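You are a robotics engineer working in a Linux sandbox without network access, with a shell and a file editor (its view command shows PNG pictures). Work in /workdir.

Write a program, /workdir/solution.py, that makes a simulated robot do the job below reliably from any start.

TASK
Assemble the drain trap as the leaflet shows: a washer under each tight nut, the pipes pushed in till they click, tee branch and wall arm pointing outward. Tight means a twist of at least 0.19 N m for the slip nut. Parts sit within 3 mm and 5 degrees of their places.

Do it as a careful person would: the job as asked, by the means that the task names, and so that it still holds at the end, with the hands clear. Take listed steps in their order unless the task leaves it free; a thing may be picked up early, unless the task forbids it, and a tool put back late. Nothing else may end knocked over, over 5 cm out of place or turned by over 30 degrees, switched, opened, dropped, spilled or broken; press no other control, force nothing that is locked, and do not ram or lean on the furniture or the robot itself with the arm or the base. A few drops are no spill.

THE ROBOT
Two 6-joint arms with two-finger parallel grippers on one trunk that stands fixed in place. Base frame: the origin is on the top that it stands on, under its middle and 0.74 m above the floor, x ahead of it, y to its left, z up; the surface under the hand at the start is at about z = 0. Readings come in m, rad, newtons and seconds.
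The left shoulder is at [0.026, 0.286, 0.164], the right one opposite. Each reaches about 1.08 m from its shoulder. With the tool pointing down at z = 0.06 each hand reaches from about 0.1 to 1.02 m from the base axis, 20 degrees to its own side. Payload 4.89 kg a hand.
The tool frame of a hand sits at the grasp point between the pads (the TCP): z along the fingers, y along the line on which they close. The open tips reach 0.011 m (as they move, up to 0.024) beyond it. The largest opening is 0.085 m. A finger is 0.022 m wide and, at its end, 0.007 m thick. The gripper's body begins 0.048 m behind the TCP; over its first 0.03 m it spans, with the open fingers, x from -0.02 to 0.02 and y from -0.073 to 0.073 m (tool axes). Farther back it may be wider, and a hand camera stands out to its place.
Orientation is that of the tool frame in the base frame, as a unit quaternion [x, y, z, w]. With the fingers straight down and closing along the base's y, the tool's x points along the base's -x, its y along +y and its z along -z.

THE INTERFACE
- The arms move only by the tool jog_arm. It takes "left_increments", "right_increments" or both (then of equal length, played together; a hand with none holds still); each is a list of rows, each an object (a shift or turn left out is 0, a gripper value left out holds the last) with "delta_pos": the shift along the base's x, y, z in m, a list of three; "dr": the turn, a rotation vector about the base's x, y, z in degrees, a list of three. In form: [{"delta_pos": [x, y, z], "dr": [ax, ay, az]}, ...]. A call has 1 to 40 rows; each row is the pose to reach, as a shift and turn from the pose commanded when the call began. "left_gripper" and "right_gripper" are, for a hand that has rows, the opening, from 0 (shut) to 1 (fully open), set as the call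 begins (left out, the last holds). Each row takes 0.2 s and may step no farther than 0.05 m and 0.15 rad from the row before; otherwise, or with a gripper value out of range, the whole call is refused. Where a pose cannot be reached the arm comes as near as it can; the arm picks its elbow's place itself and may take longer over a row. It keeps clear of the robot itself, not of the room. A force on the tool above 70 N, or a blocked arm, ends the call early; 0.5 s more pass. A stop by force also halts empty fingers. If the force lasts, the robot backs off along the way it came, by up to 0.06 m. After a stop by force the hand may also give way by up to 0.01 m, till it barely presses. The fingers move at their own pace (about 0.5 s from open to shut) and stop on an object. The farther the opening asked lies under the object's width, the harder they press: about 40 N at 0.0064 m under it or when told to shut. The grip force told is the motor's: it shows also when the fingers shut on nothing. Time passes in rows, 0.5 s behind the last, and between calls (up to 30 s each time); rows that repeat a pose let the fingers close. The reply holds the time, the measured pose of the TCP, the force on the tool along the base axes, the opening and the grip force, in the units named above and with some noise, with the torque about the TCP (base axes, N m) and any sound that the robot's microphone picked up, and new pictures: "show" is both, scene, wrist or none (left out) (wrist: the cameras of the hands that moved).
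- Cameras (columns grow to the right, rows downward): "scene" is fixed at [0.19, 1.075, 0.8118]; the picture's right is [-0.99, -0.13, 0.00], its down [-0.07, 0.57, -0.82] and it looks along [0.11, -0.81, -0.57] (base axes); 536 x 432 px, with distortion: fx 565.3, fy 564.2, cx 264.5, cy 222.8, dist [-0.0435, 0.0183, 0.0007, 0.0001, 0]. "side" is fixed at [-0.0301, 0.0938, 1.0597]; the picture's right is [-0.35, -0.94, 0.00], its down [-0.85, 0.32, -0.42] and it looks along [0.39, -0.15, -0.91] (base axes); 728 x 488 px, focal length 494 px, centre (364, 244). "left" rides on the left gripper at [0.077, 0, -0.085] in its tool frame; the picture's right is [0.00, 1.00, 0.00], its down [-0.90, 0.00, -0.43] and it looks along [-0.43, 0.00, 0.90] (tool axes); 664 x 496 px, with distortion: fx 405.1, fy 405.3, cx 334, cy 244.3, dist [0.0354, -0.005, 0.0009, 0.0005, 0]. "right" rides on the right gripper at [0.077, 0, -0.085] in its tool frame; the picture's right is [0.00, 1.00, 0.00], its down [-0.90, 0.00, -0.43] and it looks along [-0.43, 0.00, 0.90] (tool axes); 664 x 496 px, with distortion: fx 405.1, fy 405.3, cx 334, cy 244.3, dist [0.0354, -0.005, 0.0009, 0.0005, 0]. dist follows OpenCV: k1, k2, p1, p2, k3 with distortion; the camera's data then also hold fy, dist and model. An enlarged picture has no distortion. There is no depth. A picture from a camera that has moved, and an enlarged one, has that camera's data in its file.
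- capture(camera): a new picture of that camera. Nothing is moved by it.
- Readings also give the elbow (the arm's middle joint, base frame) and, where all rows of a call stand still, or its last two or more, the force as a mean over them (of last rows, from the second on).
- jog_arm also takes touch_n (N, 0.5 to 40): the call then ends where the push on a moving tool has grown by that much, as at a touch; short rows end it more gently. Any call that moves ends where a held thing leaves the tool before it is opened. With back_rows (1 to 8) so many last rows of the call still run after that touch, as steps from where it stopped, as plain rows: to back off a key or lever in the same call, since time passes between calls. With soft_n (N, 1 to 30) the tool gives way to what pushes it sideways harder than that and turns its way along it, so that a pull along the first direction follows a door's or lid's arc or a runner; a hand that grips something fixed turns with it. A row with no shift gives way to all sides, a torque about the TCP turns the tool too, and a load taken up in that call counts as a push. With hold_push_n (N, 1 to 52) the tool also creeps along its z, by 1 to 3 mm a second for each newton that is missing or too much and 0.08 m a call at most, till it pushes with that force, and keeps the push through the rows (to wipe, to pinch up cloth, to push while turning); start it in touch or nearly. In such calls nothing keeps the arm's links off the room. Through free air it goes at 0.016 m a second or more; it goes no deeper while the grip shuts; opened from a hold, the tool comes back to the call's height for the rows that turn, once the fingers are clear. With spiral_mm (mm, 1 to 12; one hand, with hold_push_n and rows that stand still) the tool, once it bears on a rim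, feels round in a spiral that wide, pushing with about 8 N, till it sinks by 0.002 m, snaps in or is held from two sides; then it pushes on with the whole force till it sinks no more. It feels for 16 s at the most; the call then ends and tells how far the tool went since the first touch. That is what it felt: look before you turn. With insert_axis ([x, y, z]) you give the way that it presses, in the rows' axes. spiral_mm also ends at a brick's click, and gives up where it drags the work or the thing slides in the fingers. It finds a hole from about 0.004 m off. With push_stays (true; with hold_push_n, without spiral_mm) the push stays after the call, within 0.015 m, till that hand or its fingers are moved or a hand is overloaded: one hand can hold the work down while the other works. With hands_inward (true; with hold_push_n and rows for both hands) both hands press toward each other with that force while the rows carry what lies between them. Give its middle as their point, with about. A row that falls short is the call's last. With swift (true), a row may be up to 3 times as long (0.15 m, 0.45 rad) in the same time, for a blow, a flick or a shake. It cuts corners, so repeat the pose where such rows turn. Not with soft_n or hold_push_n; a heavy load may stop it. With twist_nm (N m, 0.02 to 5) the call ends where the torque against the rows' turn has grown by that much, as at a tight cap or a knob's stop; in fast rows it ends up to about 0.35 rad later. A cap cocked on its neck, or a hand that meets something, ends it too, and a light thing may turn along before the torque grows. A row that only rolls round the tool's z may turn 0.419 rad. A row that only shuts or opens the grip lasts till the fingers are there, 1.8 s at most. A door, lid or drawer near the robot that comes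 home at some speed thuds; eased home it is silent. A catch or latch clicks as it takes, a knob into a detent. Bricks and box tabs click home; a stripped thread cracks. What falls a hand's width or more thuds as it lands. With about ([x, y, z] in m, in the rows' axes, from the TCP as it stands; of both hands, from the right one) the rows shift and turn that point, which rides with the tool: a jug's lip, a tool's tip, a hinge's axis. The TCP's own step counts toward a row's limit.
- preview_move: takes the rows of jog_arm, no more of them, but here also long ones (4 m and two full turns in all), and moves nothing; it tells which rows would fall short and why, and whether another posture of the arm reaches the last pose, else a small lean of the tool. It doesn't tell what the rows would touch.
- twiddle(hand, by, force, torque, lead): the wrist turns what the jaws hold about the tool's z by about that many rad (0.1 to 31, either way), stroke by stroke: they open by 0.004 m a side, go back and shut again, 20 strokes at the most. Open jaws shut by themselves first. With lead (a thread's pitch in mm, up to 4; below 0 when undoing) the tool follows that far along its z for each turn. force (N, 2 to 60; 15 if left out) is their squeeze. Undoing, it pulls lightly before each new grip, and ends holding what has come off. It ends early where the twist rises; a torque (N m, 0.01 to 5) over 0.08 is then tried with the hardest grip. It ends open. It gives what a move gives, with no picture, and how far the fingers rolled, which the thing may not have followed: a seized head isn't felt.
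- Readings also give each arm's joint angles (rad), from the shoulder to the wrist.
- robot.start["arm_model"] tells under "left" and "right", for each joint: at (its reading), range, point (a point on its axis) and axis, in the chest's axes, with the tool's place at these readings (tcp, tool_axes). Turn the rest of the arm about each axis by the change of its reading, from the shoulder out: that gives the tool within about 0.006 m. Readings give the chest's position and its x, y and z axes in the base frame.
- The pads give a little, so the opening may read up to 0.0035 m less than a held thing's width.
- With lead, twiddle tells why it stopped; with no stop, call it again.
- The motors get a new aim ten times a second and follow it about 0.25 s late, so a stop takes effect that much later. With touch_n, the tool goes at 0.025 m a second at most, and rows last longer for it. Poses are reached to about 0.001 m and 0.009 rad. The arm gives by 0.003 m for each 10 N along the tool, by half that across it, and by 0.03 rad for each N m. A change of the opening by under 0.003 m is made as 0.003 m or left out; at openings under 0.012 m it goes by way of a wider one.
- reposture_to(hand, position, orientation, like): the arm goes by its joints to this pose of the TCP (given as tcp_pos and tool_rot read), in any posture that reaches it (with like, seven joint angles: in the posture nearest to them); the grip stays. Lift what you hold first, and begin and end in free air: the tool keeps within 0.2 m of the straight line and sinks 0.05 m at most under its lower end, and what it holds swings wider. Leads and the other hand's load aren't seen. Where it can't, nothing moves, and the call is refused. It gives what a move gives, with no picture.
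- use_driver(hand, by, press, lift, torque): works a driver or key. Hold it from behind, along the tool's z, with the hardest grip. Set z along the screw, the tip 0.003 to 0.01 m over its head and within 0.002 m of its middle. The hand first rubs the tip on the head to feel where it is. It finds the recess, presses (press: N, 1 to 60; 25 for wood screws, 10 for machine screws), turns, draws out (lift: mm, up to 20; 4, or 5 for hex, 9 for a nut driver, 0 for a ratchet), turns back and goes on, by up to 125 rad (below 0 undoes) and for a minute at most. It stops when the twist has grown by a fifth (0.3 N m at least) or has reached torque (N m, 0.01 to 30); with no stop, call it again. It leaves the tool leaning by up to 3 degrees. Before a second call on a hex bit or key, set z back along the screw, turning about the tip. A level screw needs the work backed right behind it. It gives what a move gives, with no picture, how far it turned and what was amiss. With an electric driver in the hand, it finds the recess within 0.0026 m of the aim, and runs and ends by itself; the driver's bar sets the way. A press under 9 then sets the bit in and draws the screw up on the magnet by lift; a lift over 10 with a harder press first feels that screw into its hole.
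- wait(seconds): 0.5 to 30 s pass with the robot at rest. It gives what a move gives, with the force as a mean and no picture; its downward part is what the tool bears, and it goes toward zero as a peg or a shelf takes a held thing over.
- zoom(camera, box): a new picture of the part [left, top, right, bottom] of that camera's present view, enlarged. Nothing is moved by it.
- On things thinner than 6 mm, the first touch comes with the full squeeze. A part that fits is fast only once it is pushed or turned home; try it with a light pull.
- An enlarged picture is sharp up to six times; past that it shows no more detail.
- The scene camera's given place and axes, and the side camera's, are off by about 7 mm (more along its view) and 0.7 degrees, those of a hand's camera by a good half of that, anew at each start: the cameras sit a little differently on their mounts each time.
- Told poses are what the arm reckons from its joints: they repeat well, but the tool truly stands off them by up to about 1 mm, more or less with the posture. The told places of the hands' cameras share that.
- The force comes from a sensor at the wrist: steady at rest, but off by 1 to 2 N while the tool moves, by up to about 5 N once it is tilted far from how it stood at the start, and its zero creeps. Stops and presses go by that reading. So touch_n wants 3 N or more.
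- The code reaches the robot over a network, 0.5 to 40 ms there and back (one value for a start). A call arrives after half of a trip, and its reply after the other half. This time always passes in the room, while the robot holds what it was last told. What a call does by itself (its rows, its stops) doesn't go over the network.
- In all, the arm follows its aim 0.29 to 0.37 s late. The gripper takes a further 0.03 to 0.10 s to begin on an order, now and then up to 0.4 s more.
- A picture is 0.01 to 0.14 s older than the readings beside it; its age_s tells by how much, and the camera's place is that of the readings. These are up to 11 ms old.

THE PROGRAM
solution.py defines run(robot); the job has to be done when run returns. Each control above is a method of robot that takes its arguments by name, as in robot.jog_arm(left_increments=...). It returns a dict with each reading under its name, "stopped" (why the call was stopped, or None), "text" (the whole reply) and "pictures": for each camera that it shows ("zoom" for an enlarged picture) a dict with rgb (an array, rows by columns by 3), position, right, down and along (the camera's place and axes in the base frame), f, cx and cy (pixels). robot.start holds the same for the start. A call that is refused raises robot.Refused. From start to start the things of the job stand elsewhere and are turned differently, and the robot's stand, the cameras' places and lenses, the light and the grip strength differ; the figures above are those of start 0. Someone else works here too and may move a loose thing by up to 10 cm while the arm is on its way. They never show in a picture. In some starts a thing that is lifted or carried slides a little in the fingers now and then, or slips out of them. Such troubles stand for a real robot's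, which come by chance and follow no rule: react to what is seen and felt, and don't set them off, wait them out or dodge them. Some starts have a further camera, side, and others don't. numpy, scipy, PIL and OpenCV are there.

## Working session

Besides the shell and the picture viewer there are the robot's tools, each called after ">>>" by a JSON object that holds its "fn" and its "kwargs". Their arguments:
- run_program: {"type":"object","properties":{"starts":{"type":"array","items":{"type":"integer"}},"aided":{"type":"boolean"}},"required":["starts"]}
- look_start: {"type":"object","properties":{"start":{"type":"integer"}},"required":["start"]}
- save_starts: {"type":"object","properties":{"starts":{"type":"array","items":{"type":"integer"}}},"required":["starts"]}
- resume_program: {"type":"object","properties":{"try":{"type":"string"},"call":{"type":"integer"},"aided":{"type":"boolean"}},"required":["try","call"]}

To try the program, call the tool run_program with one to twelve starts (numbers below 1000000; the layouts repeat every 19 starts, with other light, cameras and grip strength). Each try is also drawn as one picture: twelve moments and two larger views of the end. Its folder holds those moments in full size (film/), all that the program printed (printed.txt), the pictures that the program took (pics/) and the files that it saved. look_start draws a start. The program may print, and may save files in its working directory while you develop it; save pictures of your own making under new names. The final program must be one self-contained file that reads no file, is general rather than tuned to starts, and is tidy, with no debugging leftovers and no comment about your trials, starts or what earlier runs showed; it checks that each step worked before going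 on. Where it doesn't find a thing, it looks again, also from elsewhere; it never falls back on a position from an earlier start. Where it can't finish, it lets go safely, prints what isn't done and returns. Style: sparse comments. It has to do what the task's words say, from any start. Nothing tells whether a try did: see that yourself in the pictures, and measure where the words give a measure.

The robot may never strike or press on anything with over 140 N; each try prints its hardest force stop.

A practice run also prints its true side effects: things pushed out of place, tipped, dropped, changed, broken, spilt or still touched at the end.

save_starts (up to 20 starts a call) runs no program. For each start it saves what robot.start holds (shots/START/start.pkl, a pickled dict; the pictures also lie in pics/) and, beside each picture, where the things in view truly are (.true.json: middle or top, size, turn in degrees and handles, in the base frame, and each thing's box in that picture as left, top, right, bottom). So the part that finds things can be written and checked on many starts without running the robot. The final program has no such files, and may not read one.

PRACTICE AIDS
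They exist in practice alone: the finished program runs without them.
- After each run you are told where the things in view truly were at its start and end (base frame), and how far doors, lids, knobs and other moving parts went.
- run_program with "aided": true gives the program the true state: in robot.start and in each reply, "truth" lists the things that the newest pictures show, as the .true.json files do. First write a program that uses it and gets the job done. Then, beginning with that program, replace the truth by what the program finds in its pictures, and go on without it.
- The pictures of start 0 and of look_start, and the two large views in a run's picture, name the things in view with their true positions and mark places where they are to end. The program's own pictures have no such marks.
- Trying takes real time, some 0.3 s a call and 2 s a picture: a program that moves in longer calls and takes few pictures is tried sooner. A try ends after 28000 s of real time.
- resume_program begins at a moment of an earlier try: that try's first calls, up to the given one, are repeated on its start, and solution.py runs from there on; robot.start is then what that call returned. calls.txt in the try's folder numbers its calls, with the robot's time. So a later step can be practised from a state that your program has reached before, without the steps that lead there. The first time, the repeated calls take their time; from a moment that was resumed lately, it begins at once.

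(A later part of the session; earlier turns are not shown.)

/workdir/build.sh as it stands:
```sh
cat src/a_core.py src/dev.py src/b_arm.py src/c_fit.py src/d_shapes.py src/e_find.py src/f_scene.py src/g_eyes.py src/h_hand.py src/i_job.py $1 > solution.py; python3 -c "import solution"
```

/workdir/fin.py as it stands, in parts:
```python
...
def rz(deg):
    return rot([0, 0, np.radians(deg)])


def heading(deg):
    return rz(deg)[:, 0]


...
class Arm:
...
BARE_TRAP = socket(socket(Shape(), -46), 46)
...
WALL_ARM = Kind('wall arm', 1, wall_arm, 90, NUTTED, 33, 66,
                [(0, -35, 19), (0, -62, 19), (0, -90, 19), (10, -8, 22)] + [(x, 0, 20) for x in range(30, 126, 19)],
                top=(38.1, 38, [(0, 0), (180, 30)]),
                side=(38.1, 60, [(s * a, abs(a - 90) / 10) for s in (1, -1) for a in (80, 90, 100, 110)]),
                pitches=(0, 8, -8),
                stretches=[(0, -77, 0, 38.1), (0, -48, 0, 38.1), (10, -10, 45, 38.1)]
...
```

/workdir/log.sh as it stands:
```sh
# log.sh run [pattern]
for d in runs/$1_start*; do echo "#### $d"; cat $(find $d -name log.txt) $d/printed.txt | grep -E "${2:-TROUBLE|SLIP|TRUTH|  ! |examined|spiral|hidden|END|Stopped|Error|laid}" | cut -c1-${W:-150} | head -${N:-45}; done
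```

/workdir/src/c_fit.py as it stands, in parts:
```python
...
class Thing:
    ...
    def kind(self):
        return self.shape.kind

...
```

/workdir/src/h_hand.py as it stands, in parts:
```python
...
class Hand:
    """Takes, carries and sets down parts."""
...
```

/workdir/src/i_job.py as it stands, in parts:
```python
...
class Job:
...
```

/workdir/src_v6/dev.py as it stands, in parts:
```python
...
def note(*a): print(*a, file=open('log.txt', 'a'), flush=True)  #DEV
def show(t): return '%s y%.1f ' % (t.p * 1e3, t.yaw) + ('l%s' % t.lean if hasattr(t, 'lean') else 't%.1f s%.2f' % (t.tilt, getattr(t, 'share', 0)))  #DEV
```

```bash
cd /workdir && grep -vE "glance|twist|gap" runs/041_start9/log.txt | cut -c1-170 | head -30
```

```text
  examined slip nut [333.9 -44.   40.9] y0.0 t1.3 s0.73
 blocked [333.  -50.3  50.3] y80.0 l[14.8 -2.6] [332.3 -57.6 100.1] y80.1 l[14.9 -2.8]
TROUBLE t1006 the fingers cannot get at the slip nut
 shoved [328.1 -54.6  47.9] y60.0 l[ 26. -15.] [314.  -79.2  50.4] y59.8 l[ 25.7 -14.9] stopped in row 9 (left hand): the force on the tool changed by as much as was aske
TROUBLE t1030 the slip nut is not to be found
  examined slip nut [ 285.2 -121.1    0.4] y-101.3 t178.1 s0.72
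take slip nut [ 285.4 -123.8  154.1] y78.3 l[25.4 -4.3] part [ 285.4 -121.3    0.7] y-101.3 t179.9 s0.65
take slip nut [ 285.5 -123.1   28.1] y78.5 l[23.6 -4.6] part [ 285.6 -121.     1.1] y-101.3 t179.9 s0.78
 closed [ 285.5 -123.2   27.6] y78.7 l[23.5 -4.9] 56.800000000000004 [ 1.2 -2.6  1.2] 33.0
  no [228.  339.9  75. ] y-110.0 l[0. 0.] cost 12.8 left hand would fall short: row 23, 24 (row 23: the arm would meet the robot's body; short by 0.031 m and 0.332 rad; n
  no [ 280. -140.   75.] y-150.0 l[0. 0.] cost 12.9 left hand would fall short: row 23, 24, 25, 26 (row 23: the arm would meet the other arm; short by 0.052 m and 0.0 rad
 laid [203.5 221.7  35.4] y-149.7 l[ 33.  -57.3] [226.4 235.   33.3] y133.7 t89.9 s0.00 stopped in row 13 (left hand): the force on the tool changed by as much as was ask
 shoved [255.  251.4  73.4] y29.9 l[-0.  0.] [198.6 219.4  74.4] y30.0 l[ 0.2 -0.2] None
TROUBLE t1144 the slip nut is not to be found
  examined slip nut [187.4 215.7  30.5] y7.5 t12.6 s0.61
take slip nut [188.8 215.6 159.5] y-53.1 l[ 1.2 12.6] part [187.5 215.4  29.6] y7.5 t12.8 s0.79
take slip nut [188.8 215.4  35.3] y-52.7 l[ 0.6 12.8] part [188.1 215.4  29.9] y7.5 t12.8 s0.73
 closed [188.8 215.4  35.3] y-52.7 l[ 0.7 12.7] 56.0 [-0.6 -1.2  1.8] 33.1
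  ! t1179 None | stopped in row 7 (left hand): the held thing left the tool; the commanded pose is now the measured one [188.4 215.7  70.2] y-52.7 l[ 0.6 12.8]
TROUBLE t1179 the arm was stopped on its way
  examined slip nut [318.4  -1.3 197.8] y102.8 t16.9 s0.34
  examined slip nut [185.6 216.4  30.5] y0.0 t14.8 s0.63
take slip nut [187.6 216.5 161.7] y-60.0 l[ 0.1 14.7] part [185.2 216.3  30. ] y0.0 t13.9 s0.78
take slip nut [186.8 216.4  35.8] y-59.8 l[ 0.6 14.1] part [185.6 215.8  30.5] y0.0 t13.9 s0.74
 closed [186.8 216.4  35.7] y-59.8 l[ 0.6 14.1] 56.4 [-0.8 -1.   1.6] 32.7
 seat [347.  -52.6 258.3] y-60.0 l[0.1 0.1] [317.5  -2.2 204.6] y0.0 t0.0 s0.75 change [-0.7  1.1 -0. ]
 held [346.7 -53.5 253.1] y-0.2 t0.1 s0.85 change [-0.  -0.7 -0.2]
 held [317.5  -2.4 244.8] y-0.2 t0.0 s0.86 change [-0.1 -0.2  0.1]
 placed [317.9  -3.1 219.4] y0.0 t0.1 s0.86 off [ 0.4 -0.9 -0.2]
 onto [318.   -2.2 258.2] y-69.9 l[0.1 0.1] [317.9  -3.1 219.7] y0.0 t0.1 s0.85
```

```bash
cd /workdir && cat > x8.py <<'EOF'


_fetch, _twiddle, _set_in = Job.fetch, Arm.twiddle, Hand.set_in
SEEN = {}
def _f(self, kind, seat):
    key = (kind.name, tuple(seat.p))
    first = key not in SEEN; SEEN[key] = 1
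    _fetch(self, kind, seat)
    rng = np.random.default_rng(int(self.arm.lens['rgb'].sum()) + len(SEEN))
    if first and len(SEEN) in (1, 4, 5):
        t = self.scene.trap; d = rng.uniform(0.02, 0.07) * heading(rng.uniform(0, 360)); a = rng.uniform(-12, 12)
        self.scene.trap = Thing(BARE_TRAP, t.p + d, rz(t.yaw + a)); note('FAULT trap', show(t), d * 1e3, a)
def _t(self, by, lead):
    SEEN.setdefault('n', [0]) if False else None
    if by > 0 and _t.n < 4:
        _t.n += 1; note('FAULT twiddle'); return False
    return _twiddle(self, by, lead)
_t.n = 0
def _s(self, seat, yaws=None):
    if self.scene.held.kind is WALL_ARM:
        note('FAULT give up'); raise RuntimeError('injected')
    return _set_in(self, seat, yaws)
Job.fetch, Arm.twiddle, Hand.set_in = _f, _t, _s
EOF
bash build.sh x8.py
```

```text
(no output)
```

>>> {"fn": "run_program", "kwargs": {"starts": [3,8,14], "aided": true}}

```text
start 3: the program ran to its end; ended at 575 s after 350 calls; force stops 0; side effects: none; picture: runs/042_start3/film.png
truly, at the start (base frame, m): clamped trap bend middle [0.264, -0.029, 0.059], turned -13.0 degrees; slip washer middle [0.231, 0.33, 0.009], turned -90.0 degrees; slip washer middle [0.231, 0.258, 0.009], turned -90.0 degrees; slip washer middle [0.23, 0.186, 0.009], turned -90.0 degrees; slip nut middle [0.244, -0.223, 0.014], turned -101.0 degrees; slip nut middle [0.229, -0.301, 0.014], turned -101.0 degrees; baffle tee middle [0.324, 0.291, 0.059], turned -90.0 degrees; wall arm middle [0.323, -0.307, 0.059], turned -101.0 degrees; slip nut middle [0.213, -0.378, 0.014], turned -101.0 degrees; tailpiece middle [0.323, 0.187, 0.047], turned -90.0 degrees; blue work t-shirt middle [0.527, 0.099, 0.04], its own corners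 (two of the hem, then the upper outer ends) [[0.41, 0.109, 0.002], [0.538, 0.117, 0.002], [0.426, -0.005, 0.002], [0.454, 0.169, 0.001]], the middle of its top edge [0.661, 0.075, 0.005], 13% lying open; drain trap leaflet middle [0.539, -0.289, 0.133], turned -93.0 degrees; slip washer tray middle [0.279, 0.257, 0.015], turned -90.0 degrees; folded work t-shirt middle [0.529, -0.671, 0.037], turned -89.0 degrees; folded work t-shirt middle [0.546, -0.666, 0.017], turned -91.0 degrees; slip nut tray middle [0.272, -0.309, 0.038], turned -101.0 degrees
truly, at the end (base frame, m): clamped trap bend middle [0.263, -0.026, 0.059], turned -14.0 degrees; slip washer middle [0.231, 0.33, 0.009], turned -90.0 degrees; slip washer middle [0.307, -0.037, 0.12], turned -130.0 degrees; slip washer middle [0.218, -0.015, 0.12], turned -91.0 degrees; slip nut middle [0.218, -0.015, 0.117], turned -97.0 degrees; slip nut middle [0.307, -0.038, 0.117], turned -97.0 degrees; baffle tee middle [0.205, -0.012, 0.149], turned -14.0 degrees; wall arm middle [0.324, -0.308, 0.059], turned -101.0 degrees; slip nut middle [0.213, -0.378, 0.014], turned -101.0 degrees; tailpiece middle [0.323, 0.187, 0.047], turned -90.0 degrees; slip washer tray middle [0.279, 0.257, 0.015], turned -90.0 degrees; blue work t-shirt middle [0.527, 0.099, 0.04], its own corners (two of the hem, then the upper outer ends) [[0.41, 0.109, 0.002], [0.538, 0.117, 0.002], [0.426, -0.005, 0.002], [0.454, 0.169, 0.001]], the middle of its top edge [0.661, 0.075, 0.005], 13% lying open; grinding chamber leaflet middle [0.629, -0.115, 0.813], turned -90.0 degrees
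Stopped: injected. Not done: wall arm, washer on the tee, nut on the tee, tailpiece.

start 8: the program ran to its end; ended at 588 s after 336 calls; force stops 0; side effects: none; picture: runs/042_start8/film.png
truly, at the start (base frame, m): clamped trap bend middle [0.218, -0.031, 0.059], turned -140.0 degrees; slip washer middle [0.217, 0.327, 0.009], turned -81.0 degrees; slip washer middle [0.229, 0.255, 0.009], turned -81.0 degrees; slip washer middle [0.241, 0.184, 0.009], turned -81.0 degrees; slip nut middle [0.259, -0.239, 0.014], turned -94.0 degrees; slip nut middle [0.253, -0.317, 0.014], turned -94.0 degrees; baffle tee middle [0.315, 0.304, 0.059], turned -81.0 degrees; wall arm middle [0.348, -0.312, 0.059], turned -94.0 degrees; slip nut middle [0.247, -0.396, 0.014], turned -94.0 degrees; tailpiece middle [0.332, 0.202, 0.047], turned -81.0 degrees; drain trap leaflet middle [0.542, -0.262, 0.133], turned -92.0 degrees; blue work t-shirt middle [0.527, 0.098, 0.04], its own corners (two of the hem, then the upper outer ends) [[0.41, 0.108, 0.002], [0.538, 0.117, 0.002], [0.426, -0.006, 0.002], [0.454, 0.169, 0.001]], the middle of its top edge [0.661, 0.074, 0.005], 13% lying open; slip nut tray middle [0.297, -0.321, 0.038], turned -94.0 degrees
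truly, at the end (base frame, m): clamped trap bend middle [0.217, -0.029, 0.059], turned -139.0 degrees; slip washer middle [0.217, 0.327, 0.009], turned -81.0 degrees; slip washer middle [0.182, -0.059, 0.12], turned -120.0 degrees; slip washer middle [0.252, 0.001, 0.12], turned -101.0 degrees; slip nut middle [0.252, 0.001, 0.117], turned -94.0 degrees; slip nut middle [0.253, -0.317, 0.014], turned -94.0 degrees; baffle tee middle [0.262, 0.01, 0.149], turned -139.0 degrees; wall arm middle [0.349, -0.312, 0.059], turned -94.0 degrees; slip nut middle [0.182, -0.059, 0.117], turned -98.0 degrees; tailpiece middle [0.332, 0.202, 0.047], turned -81.0 degrees; slip washer tray middle [0.277, 0.263, 0.015], turned -81.0 degrees; blue work t-shirt middle [0.527, 0.098, 0.04], its own corners (two of the hem, then the upper outer ends) [[0.41, 0.108, 0.002], [0.538, 0.117, 0.002], [0.426, -0.006, 0.002], [0.454, 0.169, 0.001]], the middle of its top edge [0.661, 0.074, 0.005], 13% lying open; grinding chamber leaflet middle [0.629, -0.115, 0.813], turned -90.0 degrees
Stopped: injected. Not done: wall arm, washer on the tee, nut on the tee, tailpiece.

start 14: the program ran to its end; ended at 802 s after 493 calls; force stops 0; side effects: none; picture: runs/042_start14/film.png
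truly, at the start (base frame, m): clamped trap bend middle [0.194, -0.008, 0.059], turned -99.0 degrees; slip washer middle [0.236, 0.328, 0.009], turned -90.0 degrees; slip washer middle [0.236, 0.256, 0.009], turned -90.0 degrees; slip washer middle [0.236, 0.184, 0.009], turned -90.0 degrees; slip nut middle [0.244, -0.248, 0.014], turned -99.0 degrees; slip nut middle [0.231, -0.326, 0.014], turned -99.0 degrees; baffle tee middle [0.329, 0.289, 0.059], turned -90.0 degrees; wall arm middle [0.326, -0.329, 0.059], turned -99.0 degrees; slip nut middle [0.219, -0.404, 0.014], turned -99.0 degrees; tailpiece middle [0.329, 0.186, 0.047], turned -90.0 degrees; drain trap leaflet middle [0.515, -0.3, 0.133], turned -90.0 degrees; blue work t-shirt middle [0.527, 0.099, 0.04], its own corners (two of the hem, then the upper outer ends) [[0.41, 0.109, 0.002], [0.538, 0.117, 0.002], [0.426, -0.005, 0.002], [0.454, 0.169, 0.001]], the middle of its top edge [0.661, 0.075, 0.005], 13% lying open; slip washer tray middle [0.284, 0.256, 0.015], turned -90.0 degrees; folded work t-shirt middle [0.529, -0.671, 0.037], turned -89.0 degrees; slip nut tray middle [0.275, -0.333, 0.038], turned -99.0 degrees; folded work t-shirt middle [0.546, -0.666, 0.017], turned -91.0 degrees
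truly, at the end (base frame, m): clamped trap bend middle [0.193, -0.005, 0.059], turned -98.0 degrees; slip washer middle [0.236, 0.328, 0.009], turned -90.0 degrees; slip washer middle [0.186, -0.051, 0.12], turned -110.0 degrees; slip washer middle [0.198, 0.04, 0.12], turned -89.0 degrees; slip nut middle [0.199, 0.04, 0.117], turned -92.0 degrees; slip nut middle [0.244, -0.249, 0.014], turned -104.0 degrees; baffle tee middle [0.329, 0.289, 0.059], turned -90.0 degrees; wall arm middle [0.326, -0.329, 0.059], turned -99.0 degrees; slip nut middle [0.219, -0.404, 0.014], turned -99.0 degrees; tailpiece middle [0.329, 0.186, 0.047], turned -90.0 degrees; slip washer tray middle [0.284, 0.256, 0.015], turned -90.0 degrees; blue work t-shirt middle [0.527, 0.099, 0.04], its own corners (two of the hem, then the upper outer ends) [[0.41, 0.109, 0.002], [0.538, 0.117, 0.002], [0.426, -0.005, 0.002], [0.454, 0.169, 0.001]], the middle of its top edge [0.661, 0.075, 0.005], 13% lying open; grinding chamber leaflet middle [0.629, -0.115, 0.813], turned -90.0 degrees
Stopped: the trap is not where it was. Not done: nut on B, tee, room for the wall arm, wall arm, washer on the tee, nut on the tee, tailpiece.
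```

```bash
cd /workdir && W=140 N=44 bash log.sh 042 "FAULT|TROUBLE|board|twiddle|  ! |==" | grep -v "FAULT twiddle"; grep -A12 -m1 "nut on B" runs/042_start14/log.txt | cut -c1-170
```

```text
#### runs/042_start14
== parking the other arm t0 real 0
== finding the trap t3 real 4
 board found [190.3  -3.5 118. ] y81.2 t0.0 s0.52
== washer on A t96 real 109
FAULT trap [194.   -8.6 117.9] y-98.8 t0.0 s0.00 [-23.9 -45.2   0. ] -10.444790881151526
TROUBLE t128 the trap is not where it was
 board [176.9 -56.  117.9] y-107.7 t0.0 s0.04
 board found [193.6  -9.2 118. ] y81.1 t0.0 s0.89
 board anew [193.6  -9.2 118. ] y81.1 t0.0 s0.89
== nut on A t149 real 144
 twiddle [201.7  36.5 139.4] y-60.1 l[-0.1  0.1] -0.122 2
TROUBLE t213 the slip nut does not tighten
 twiddle [199.1  39.7 136.4] y-168.2 l[0.3 0.1] 7.994 4
 twiddle [198.7  40.  135.3] y-72.5 l[0.5 0.3] 4.067 4
== washer on B t316 real 248
== nut on B t346 real 270
FAULT trap [193.6  -9.2 117.9] y-98.9 t0.0 s0.00 [-17.2 -36.2   0. ] 2.183978365409505
TROUBLE t367 the trap is not where it was
 board [185.7 -52.7 117.9] y-97.7 t0.0 s0.59
TROUBLE t374 the trap is not where it was
 board [186.3 -50.1 117.9] y-97.7 t0.0 s0.46
TROUBLE t415 the trap is not where it was
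 board [186.8 -45.  117.9] y-97.7 t0.0 s0.44
TROUBLE t455 the trap is not where it was
 board [187.7 -39.8 117.9] y-97.7 t0.0 s0.48
TROUBLE t496 the trap is not where it was
 board [187.6 -39.3 117.9] y-97.7 t0.0 s0.49
TROUBLE t536 the trap is not where it was
 board [187.4 -41.2 117.9] y-97.7 t0.0 s0.57
TROUBLE t576 the trap is not where it was
 board [187.5 -40.4 117.9] y-97.7 t0.0 s0.54
TROUBLE t616 the trap is not where it was
 board [187.4 -40.6 117.9] y-97.6 t0.0 s0.54
TROUBLE t657 the trap is not where it was
 board [187.5 -40.4 117.9] y-97.7 t0.0 s0.53
TROUBLE t697 the trap is not where it was
 board [187.6 -39.  117.9] y-97.7 t0.0 s0.52
TROUBLE t737 the trap is not where it was
 board [187.5 -40.1 117.9] y-97.7 t0.0 s0.53
TROUBLE t778 the trap is not where it was
#### runs/042_start3
== parking the other arm t0 real 0
== finding the trap t2 real 4
 board found [270.4 -33.4 118. ] y167.0 t0.0 s0.60
== washer on A t99 real 121
FAULT trap [264.6 -29.2 118.8] y-13.1 t0.0 s0.00 [ 62.2 -31.4   0. ] 2.0031290383403544
TROUBLE t132 the trap is not where it was
 board [332.  -59.7 118.8] y-13.1 t0.0 s0.08
 board found [264.1 -29.5 118. ] y166.9 t0.0 s0.82
 board anew [264.1 -29.5 118. ] y166.9 t0.0 s0.82
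== nut on A t153 real 157
 twiddle [218.9 -19.2 140. ] y-60.2 l[-0.1 -0.2] -0.122 2
TROUBLE t216 the slip nut does not tighten
 twiddle [217.6 -16.5 135.7] y-168.2 l[-0.4  0.2] 7.994 4
 twiddle [217.7 -15.8 134.4] y-68.7 l[-0.3 -0.2] 4.259 4
== washer on B t318 real 265
== nut on B t349 real 286
FAULT trap [264.1 -29.5 118.8] y-13.1 t0.0 s0.00 [-4.6 34.9  0. ] -10.344981484883613
TROUBLE t370 the trap is not where it was
 board [264.   -3.3 118.8] y-21.0 t0.0 s0.07
 board found [262.4 -26.9 118. ] y165.7 t0.0 s0.67
 board anew [262.4 -26.9 118. ] y165.7 t0.0 s0.67
 twiddle [306.9 -38.8 136.4] y-168.5 l[ 0.2 -0.1] 7.994 4
 twiddle [306.6 -38.7 135.1] y-70.7 l[ 0.4 -0.2] 4.084 4
== tee t468 real 369
 board [262.8 -26.6 118.8] y-14.1 t0.0 s0.89
FAULT trap [262.4 -26.9 118.8] y-14.3 t0.0 s0.00 [41.9 25.3  0. ] 11.921206602188995
TROUBLE t493 the trap is not where it was
 board [296.2   1.3 118.8] y0.0 t0.0 s0.09
 board found [262.5 -26.7 118. ] y165.9 t0.0 s0.69
 board anew [262.5 -26.7 118. ] y165.9 t0.0 s0.69
  ! t521 snap |  [217.6 -15.9 205.2] y30.9 l[0.2 0.2]
== room for the wall arm t526 real 415
== wall arm t526 real 416
 board [263.  -26.5 118.8] y-14.1 t0.0 s0.81
FAULT give up
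    note('FAULT give up'); raise RuntimeError('injected')
#### runs/042_start8
== parking the other arm t0 real 0
== finding the trap t3 real 4
 board found [220.2 -29.7 118. ] y40.5 t0.0 s0.89
== washer on A t97 real 108
FAULT trap [217.8 -31.1 118.2] y-139.6 t0.0 s0.00 [-32.7 -40.7   0. ] -4.1394061854022475
TROUBLE t128 the trap is not where it was
 board [182.2 -61.3 118.2] y-139.6 t0.0 s0.33
 board found [217.9 -31.4 118. ] y40.4 t0.0 s0.81
 board anew [217.9 -31.4 118. ] y40.4 t0.0 s0.81
== nut on A t149 real 142
 twiddle [252.6  -1.7 139. ] y-52.3 l[ 0.  -0.3] -0.209 2
TROUBLE t216 the slip nut does not tighten
 twiddle [252.7  -0.2 135.7] y-168.5 l[-0.   0.2] 7.994 4
 twiddle [252.3   0.1 135.3] y-16.4 l[-0.2 -0.6] 4.538 4
== washer on B t321 real 255
== nut on B t353 real 279
FAULT trap [217.9 -31.4 118.2] y-139.6 t0.0 s0.00 [61.6 26.2  0. ] 1.4288830570385027
TROUBLE t375 the trap is not where it was
 board [280.7   5.8 118.2] y-139.1 t0.0 s0.06
 board found [217.3 -29.7 118. ] y41.2 t0.0 s0.67
 board anew [217.3 -29.7 118. ] y41.2 t0.0 s0.67
 twiddle [181.8 -60.1 136.1] y-168.5 l[-0.3 -0.4] 7.994 4
 twiddle [181.8 -59.9 135.1] y-80.2 l[-0.2 -0.7] 4.381 4
== tee t477 real 367
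 board [217.  -28.9 118.2] y-139.3 t0.0 s0.84
FAULT trap [217.3 -29.7 118.2] y-138.8 t0.0 s0.00 [ 22.6 -49.7   0. ] -1.8690208275636309
TROUBLE t502 the trap is not where it was
 board [241.9 -69.9 118.2] y-140.2 t0.0 s0.32
 board found [216.5 -29.1 118. ] y40.7 t0.0 s0.57
 board anew [216.5 -29.1 118. ] y40.7 t0.0 s0.57
  ! t534 snap |  [251.8  -0.5 206.9] y-94.1 l[ 2.7 -0.2]
== room for the wall arm t540 real 417
== wall arm t540 real 417
 board [216.5 -29.1 118.2] y-139.4 t0.0 s0.74
FAULT give up
    note('FAULT give up'); raise RuntimeError('injected')
== nut on B t346 real 270
take slip nut [ 231.5 -326.7  159.5] y-59.5 l[-0.1  0.1] part [ 231.5 -327.    23.2] y-0.0 t0.0 s0.95
take slip nut [ 231.9 -327.4   29. ] y-60.0 l[-0.1  0.1] part [ 231.3 -327.1   23.9] y-0.0 t0.0 s0.87
 closed [ 231.8 -327.4   29.2] y-60.0 l[-0.   0.2] 56.0 [0.  0.  0.7] 40.0
FAULT trap [193.6  -9.2 117.9] y-98.9 t0.0 s0.00 [-17.2 -36.2   0. ] 2.183978365409505
 seat [ 200.8 -141.9  171.7] y-60.0 l[-0.1  0.1] [174.9 -90.7 117.9] y-0.0 t0.0 s0.05 change [3.9 0.4 0. ]
TROUBLE t367 the trap is not where it was
 board [185.7 -52.7 117.9] y-97.7 t0.0 s0.59
 seat [ 208.6 -148.5  171.4] y-60.0 l[-0.1  0.3] [185.  -92.5 118. ] y-0.0 t0.0 s0.08 change [5.5 5.9 0. ]
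TROUBLE t374 the trap is not where it was
 held [ 243.2 -249.4  160.9] y0.0 t0.1 s0.82 change [ 0.2 -0.9 -0.7]
 board [186.3 -50.1 117.9] y-97.7 t0.0 s0.46
take slip nut [ 244.  -249.2  156.6] y-60.1 l[ 0.1 -0.2] part [ 244.7 -249.6   23.4] y0.0 t0.0 s0.90
```

```bash
cd /workdir && grep -n "def \|^class " src/g_eyes.py && sed -n '/def recheck_trap/,/^    def [a-z_]*(self.*$/p' src/g_eyes.py | head -80
```

```text
3:def doubtful_last(sightings):
13:class Eyes:
16:    def __init__(self, scene):
20:    def survey(self, places=(0.25, 0.0, -0.27), yaws=(-170, 0)):
31:    def find_board(self):
40:    def calibrate(self):
58:        def model(x):
64:        def misses(x):
76:    def label_on(self, side, turn):
100:    def orient_trap(self):
111:    def list_parts(self):
123:        def second_best(part):
135:    def glance(self, guesses, reach):
146:    def examine(self, part):
161:    def sightings(self, kind, hint):
180:    def search(self, kind, hint=None):
197:    def recheck_trap(self):
210:    def measure(self, thing, span, turn=(0, 0, 0), axes=np.eye(3), others=()):
214:    def measure_loose(self, part, span, turn):
223:    def measure_held(self, slack):
    def recheck_trap(self):
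        scene, arm = self.scene, self.arm
        scene.look(scene.trap.p - 0.1 * UP, 0.36, 20)
        in_the_way = scene.assembly() + ([scene.held.on(arm.pose)] if scene.held else [])
        board = locate([arm.picture()], Thing(BOARD, scene.trap.p, scene.trap.R), in_the_way, (8, 8, 0), (0, 0, 4))
        note(' board', show(board))  #DEV
        if board.share < 0.4:
            board = self.find_board()
            note(' board anew', show(board))  #DEV
        turn = wrap(2 * (board.yaw - scene.trap.yaw)) / 2
        if flat(board.p - scene.trap.p) > 2.5 * MM or abs(turn) > 1.2:
            scene.trap = Thing(BARE_TRAP, vec(*board.p[:2], scene.trap.p[2]), rz(scene.trap.yaw + turn))

    def measure(self, thing, span, turn=(0, 0, 0), axes=np.eye(3), others=()):
```

```bash
cd /workdir && cat src/g_eyes.py
```

```text
def doubtful_last(sightings):
    doubtful = []
    for part in sightings:
        if part.share > 0.45:
            yield part
        elif part.share > 0.3:
            doubtful.append(part)
    yield from sorted(doubtful, key=lambda part: -part.share)[:4]


class Eyes:
    """Finds the trap and the parts with the working hand's camera."""

    def __init__(self, scene):
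        self.scene, self.arm = scene, scene.arm
        self.before = {}

    def survey(self, places=(0.25, 0.0, -0.27), yaws=(-170, 0)):
        """Pictures of the bench, one after the other, each with the name of its view."""
        for yaw in yaws:
            for y in places:
                try:
                    self.scene.look(vec(0.24 if yaw else 0.29, y, 0), 0.4, 15, yaw + np.array([0, -20, 20, 45]), 1.0)
                except Trouble:
                    continue
                yield (yaw, y), self.arm.picture()
            places = places[::-1]

    def find_board(self):
        for _, pic in self.survey((-0.03, 0.2, -0.25), (0, -170)):
            for board in guess_board(pic):
                board = locate([pic], board, self.scene.assembly(), span=(8, 8, 0), turn=(0, 0, 4))
                note(' board found', show(board))  #DEV
                if board.share > 0.3:
                    return board
        raise Trouble('the trap is not to be seen')

    def calibrate(self):
        """Works out how the camera sits on the hand, and where the trap is, from views of its sockets."""
        trap, seen = self.scene.trap, []
        for yaw, distance, pitch in ((0, 0.22, 25), (90, 0.19, 0), (-30, 0.3, 20),
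                                     (-90, 0.19, 5), (-130, 0.26, -10), (-190, 0.2, 15)):
            try:
                self.scene.look(trap.p, distance, pitch, yaw + np.array([0, -20, 20, -40]))
            except Trouble:
                continue
            pic = self.arm.zoom(trap.p, 0.085)
            found = locate([pic], Thing(BARE_TRAP, trap.p, trap.R), span=(18, 18, 6), turn=(0, 0, 3))
            note(' cal', show(self.arm.pose), show(found))  #DEV
            if found.share > 0.45:
                seen.append((pic, (found.p - pic.p) @ pic.R, wrap(found.yaw - trap.yaw)))
        if len(seen) < 4:
            raise Trouble('the sockets are not to be seen')
        spread = np.array([0.004, 0.004, 0.005, 0.007, 0.007, 0.007, 0.02, 0.02, 0.001, 3.0])

        def model(x):
            x = x * spread
            for pic, _, _ in seen:
                pic.correct(x[:6])
            return [(pic, Thing(BARE_TRAP, trap.p + x[6:9], rz(trap.yaw + x[9])), ()) for pic, _, _ in seen]

        def misses(x):
            rows = [np.append(((thing.p - pic.p) @ pic.R - at) / vec(0.4, 0.4, 1.5) / MM, x[9] * spread[9] - turn)
                    for (pic, thing, _), (_, at, turn) in zip(model(x), seen)]
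            return np.concatenate([x] + rows)

        fit = Fit(model, 10, x=least_squares(misses, np.zeros(10), loss='soft_l1').x)
        note('calibrated', fit.x[:3] * spread[:3] * 1e3, np.degrees(fit.x[3:6] * spread[3:6]).round(2).tolist(), show(model(fit.x)[0][1]), 'share %.2f' % fit.share)  #DEV
        if fit.share < 0.45:
            raise Trouble('the views of the sockets do not agree')
        self.arm.mount[:] = fit.x[:6] * spread[:6]
        self.scene.trap = model(fit.x)[0][1]

    def label_on(self, side, turn):
        """Whether a grey label covers the middle of this long side of the board; None if the view does not tell."""
        trap, arm = self.scene.trap, self.arm
        face = trap.world([0, side * 0.075, -0.109])
        yaw = wrap(trap.yaw - side * 90 + 55) - 55 + turn
        try:
            self.scene.look(face, 0.28, -8, yaw + np.array([0, -20, 20, -40, 40]))
        except Trouble:
            return None
        pic, warmth = arm.zoom(face, 0.09), []
        xs, zs = np.arange(-92, 93, 2.0), np.arange(-113, -104, 2.0)
        for grid in ((xs, [60 * side, 68 * side], [-100]),
                     (xs[abs(xs) > 79], [75 * side], zs), (xs[abs(xs) < 68], [75 * side], zs)):
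            points = trap.world(np.stack(np.meshgrid(*grid), -1).reshape(-1, 3) * MM)
            clear = pic.shows(points)
            if clear.sum() < 20:
                return None
            warmth.append(np.median(sample(channels(pic), pic.project(points[clear])) @ WARMER))
        top, ends, middle = warmth
        note(' label', side, show(arm.pose), np.array(warmth) * 100)  #DEV
        if abs(top - ends) < 0.1 and (ends - middle > 0.15 or abs(ends - middle) < 0.07):
            return bool(ends - middle > 0.15)
        return None

    def orient_trap(self):
        """Seen from the board's label, socket A is the left one."""
        trap = self.scene.trap
        far = 1 if trap.R[0, 1] > 0 else -1
        for side, turn in ((far, 0), (-far, 0), (far, 30), (-far, -30)):
            labelled = self.label_on(side, turn)
            if labelled is not None:
                self.scene.trap = Thing(BARE_TRAP, trap.p, rz(trap.yaw + 180 * (labelled == (side > 0))))
                return
        raise Trouble('the label of the board is not to be seen')

    def list_parts(self):
        """Looks the bench over for the parts as they are laid out. Each must show in two views."""
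        scene, seen = self.scene, []
        sockets = [scene.trap.world([x, 0, z]) for x in (-0.046, 0.046) for z in (-0.03, 0)]
        for view, pic in self.survey():
            self.before[view] = pic
            for part in (part for kind in KINDS for part in rough_parts(pic, kind)):
                sure = [other.p for other in seen if other.kind is part.kind and other.share > 0.85]
                if not any(in_line(pic.p, p, part.p) for p in sockets) and all(flat(p - part.p) > 0.015 for p in sure):
                    seen.append(self.measure(part, (3, 3, 3), (0, 0, 3 * part.kind.keyed)))
                    note('     ?', part.kind.name, show(part), show(seen[-1]))  #DEV

        def second_best(part):
            return sorted([0, 0] + [locate([pic], part, span=(3, 3, 3)).share for pic in self.before.values()])[-2]

        scene.loose = []
        supported = [(part, second_best(part)) for part in seen if part.share > 0.55]
        for part, support in sorted(supported, key=lambda pair: -pair[0].share - pair[1]):
            apart = all(flat(other.p - part.p) > 0.04 for other in scene.loose)
            if support > 0.3 and apart and len(scene.listed(part.kind)) < part.kind.count:
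                scene.loose.append(part)
                note('  ', part.kind.name, show(part), '%.2f' % support)  #DEV
        scene.homes = list(scene.loose)

    def glance(self, guesses, reach):
        """How a part would lie about there, by one enlarged picture; the distance to it stays uncertain."""
        first = guesses[0]
        pic = self.arm.zoom(first.middle, first.shape.size + reach)
        parts = [part for guess in guesses for part in rivals(pic, guess, reach)]
        part = likeliest([pic], [part.righted() for part in parts], (12, 12, 24), frame_of(pic.p - first.middle))
        part.ray = pic.p - part.middle
        part.share -= 0.2 * (part.bottom < -0.025)
        note('  glance', part.kind.name, len(guesses), show(first), '->', show(part))  #DEV
        return part

    def examine(self, part):
        """The whole pose of a part, from two close views."""
        pics = []
        for pitch, turns in ((25, (0, -30, 30, -60, 60, -100, 100, -140, 140)),
                             (5, (-90, 90, -60, 60, -130, 130, 180, -180, 0))):
            self.scene.look(part.middle, 0.17 + part.shape.size, pitch, self.arm.aim.yaw + np.array(turns))
            pics.append(self.arm.zoom(part.middle, part.shape.size + 0.03))
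        if part.kind.is_pipe:
            guesses, ray = rivals(pics[0], part, 0.03), pics[0].p - part.middle
        else:
            guesses, ray = tilts(part), part.ray
        part = likeliest(pics, guesses + [part], (3, 3, 21), frame_of(ray))
        note('  examined', part.kind.name, show(part))  #DEV
        return part

    def sightings(self, kind, hint):
        """Whatever may be an unlisted part of this kind: first where the hint has it, then all over the bench."""
        scene, reach = self.scene, 0.045 if kind.is_pipe else 0.024
        places = sorted((0.25, 0.0, -0.27), key=lambda y: abs(y - self.arm.aim.p[1]))
        if hint:
            with suppress(Trouble):
                scene.look(hint.middle, 0.28, 15)
                yield self.glance([hint], reach + 0.01)
        for view, pic in self.survey(places):
            known, parts = [part.middle for part in scene.listed(kind)], []
            known += [vec(*home.p[:2], HOLDER_TOP) for home in scene.homes if home.kind.is_pipe and not kind.is_pipe]
            news = novelties(pic, self.before.get(view, pic), kind, scene.assembly())
            fallen = [lying_at(kind, pic.p, p, scene.columns()) for p in news]
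            for guesses in fallen + [[part] for part in rough_parts(pic, kind)]:
                if not any(in_line(pic.p, p, guesses[0].middle) for p in known):
                    parts.append(self.glance(guesses, reach))
                    known += [guesses[0].middle] * int(parts[-1].share > 0.6)
            yield from sorted(parts, key=lambda part: -part.share)

    def search(self, kind, hint=None):
        """Lists anew a part that has slipped from the fingers or is not where it was."""
        scene, found, tried = self.scene, [], []
        for part in doubtful_last(self.sightings(kind, hint)):
            if any(norm(part.middle - p) < 0.006 for p in tried):
                continue
            tried.append(part.middle)
            with suppress(Trouble):
                part = self.examine(part)
                unlisted = all(norm(part.middle - other.middle) > 0.006 for other in scene.listed(kind))
                if unlisted and part.bottom > -0.008:
                    found.append(part)
            if found and found[-1].share > 0.56:
                break
        if found and clearest(found).share > 0.45:
            scene.loose.append(clearest(found))

    def recheck_trap(self):
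        scene, arm = self.scene, self.arm
        scene.look(scene.trap.p - 0.1 * UP, 0.36, 20)
        in_the_way = scene.assembly() + ([scene.held.on(arm.pose)] if scene.held else [])
        board = locate([arm.picture()], Thing(BOARD, scene.trap.p, scene.trap.R), in_the_way, (8, 8, 0), (0, 0, 4))
        note(' board', show(board))  #DEV
        if board.share < 0.4:
            board = self.find_board()
            note(' board anew', show(board))  #DEV
        turn = wrap(2 * (board.yaw - scene.trap.yaw)) / 2
        if flat(board.p - scene.trap.p) > 2.5 * MM or abs(turn) > 1.2:
            scene.trap = Thing(BARE_TRAP, vec(*board.p[:2], scene.trap.p[2]), rz(scene.trap.yaw + turn))

    def measure(self, thing, span, turn=(0, 0, 0), axes=np.eye(3), others=()):
        pic = self.arm.zoom(thing.middle, thing.shape.size + (max(span) + 3) * MM)
        return locate([pic], thing, others, span, turn, axes)

    def measure_loose(self, part, span, turn):
        """Measures a part that may have turned about its axis."""
        found = self.measure(part, span, turn)
        if not part.kind.keyed or found.share > 0.8:
            return found
        turned = [locate(found.pics, Thing(part.shape, part.p, part.R @ rz(a)), (), span, turn)
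                  for a in range(-36, 37, 8)]
        return clearest([found] + [other for other in turned if other.share > found.share + 0.06])

    def measure_held(self, slack):
        """Looks how the part sits between the fingers; slack (mm) is how far it may have slid."""
        scene, pose = self.scene, self.arm.pose
        guess, y = scene.held.on(pose), pose.R[:, 1]
        axes = np.stack([unit(np.cross(y, UP)), y, unit(np.cross(np.cross(y, UP), y))], 1)
        part = self.measure(guess, (slack, 1.5, slack), (0.7, slack, 3 * guess.kind.keyed), axes)
        least = 0.45
        if part.share < 0.6 and slack > 5:
            pivot, rolls = pose.world([0, 0, 0.011]), (0, -15, 15) if guess.kind.keyed else (0,)
            swung = [Thing(guess.shape, pivot + R @ (guess.p - pivot), R @ guess.R @ rz(roll))
                     for R in (rot(y * np.radians(a)) for a in range(-90, 91, 9)) for roll in rolls]
            best = clearest(locate(part.pics, other, (), (10, 1.5, 10), (0.7, 6, 6), axes) for other in swung)
            if best.share > part.share + 0.12:
                part, least = best, 0.6
        note(' held', show(part), 'change', (part.within(pose).p - scene.held.p) * 1e3)  #DEV
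        if part.share > least:
            scene.held = part.within(pose)
        return part.share > least
```

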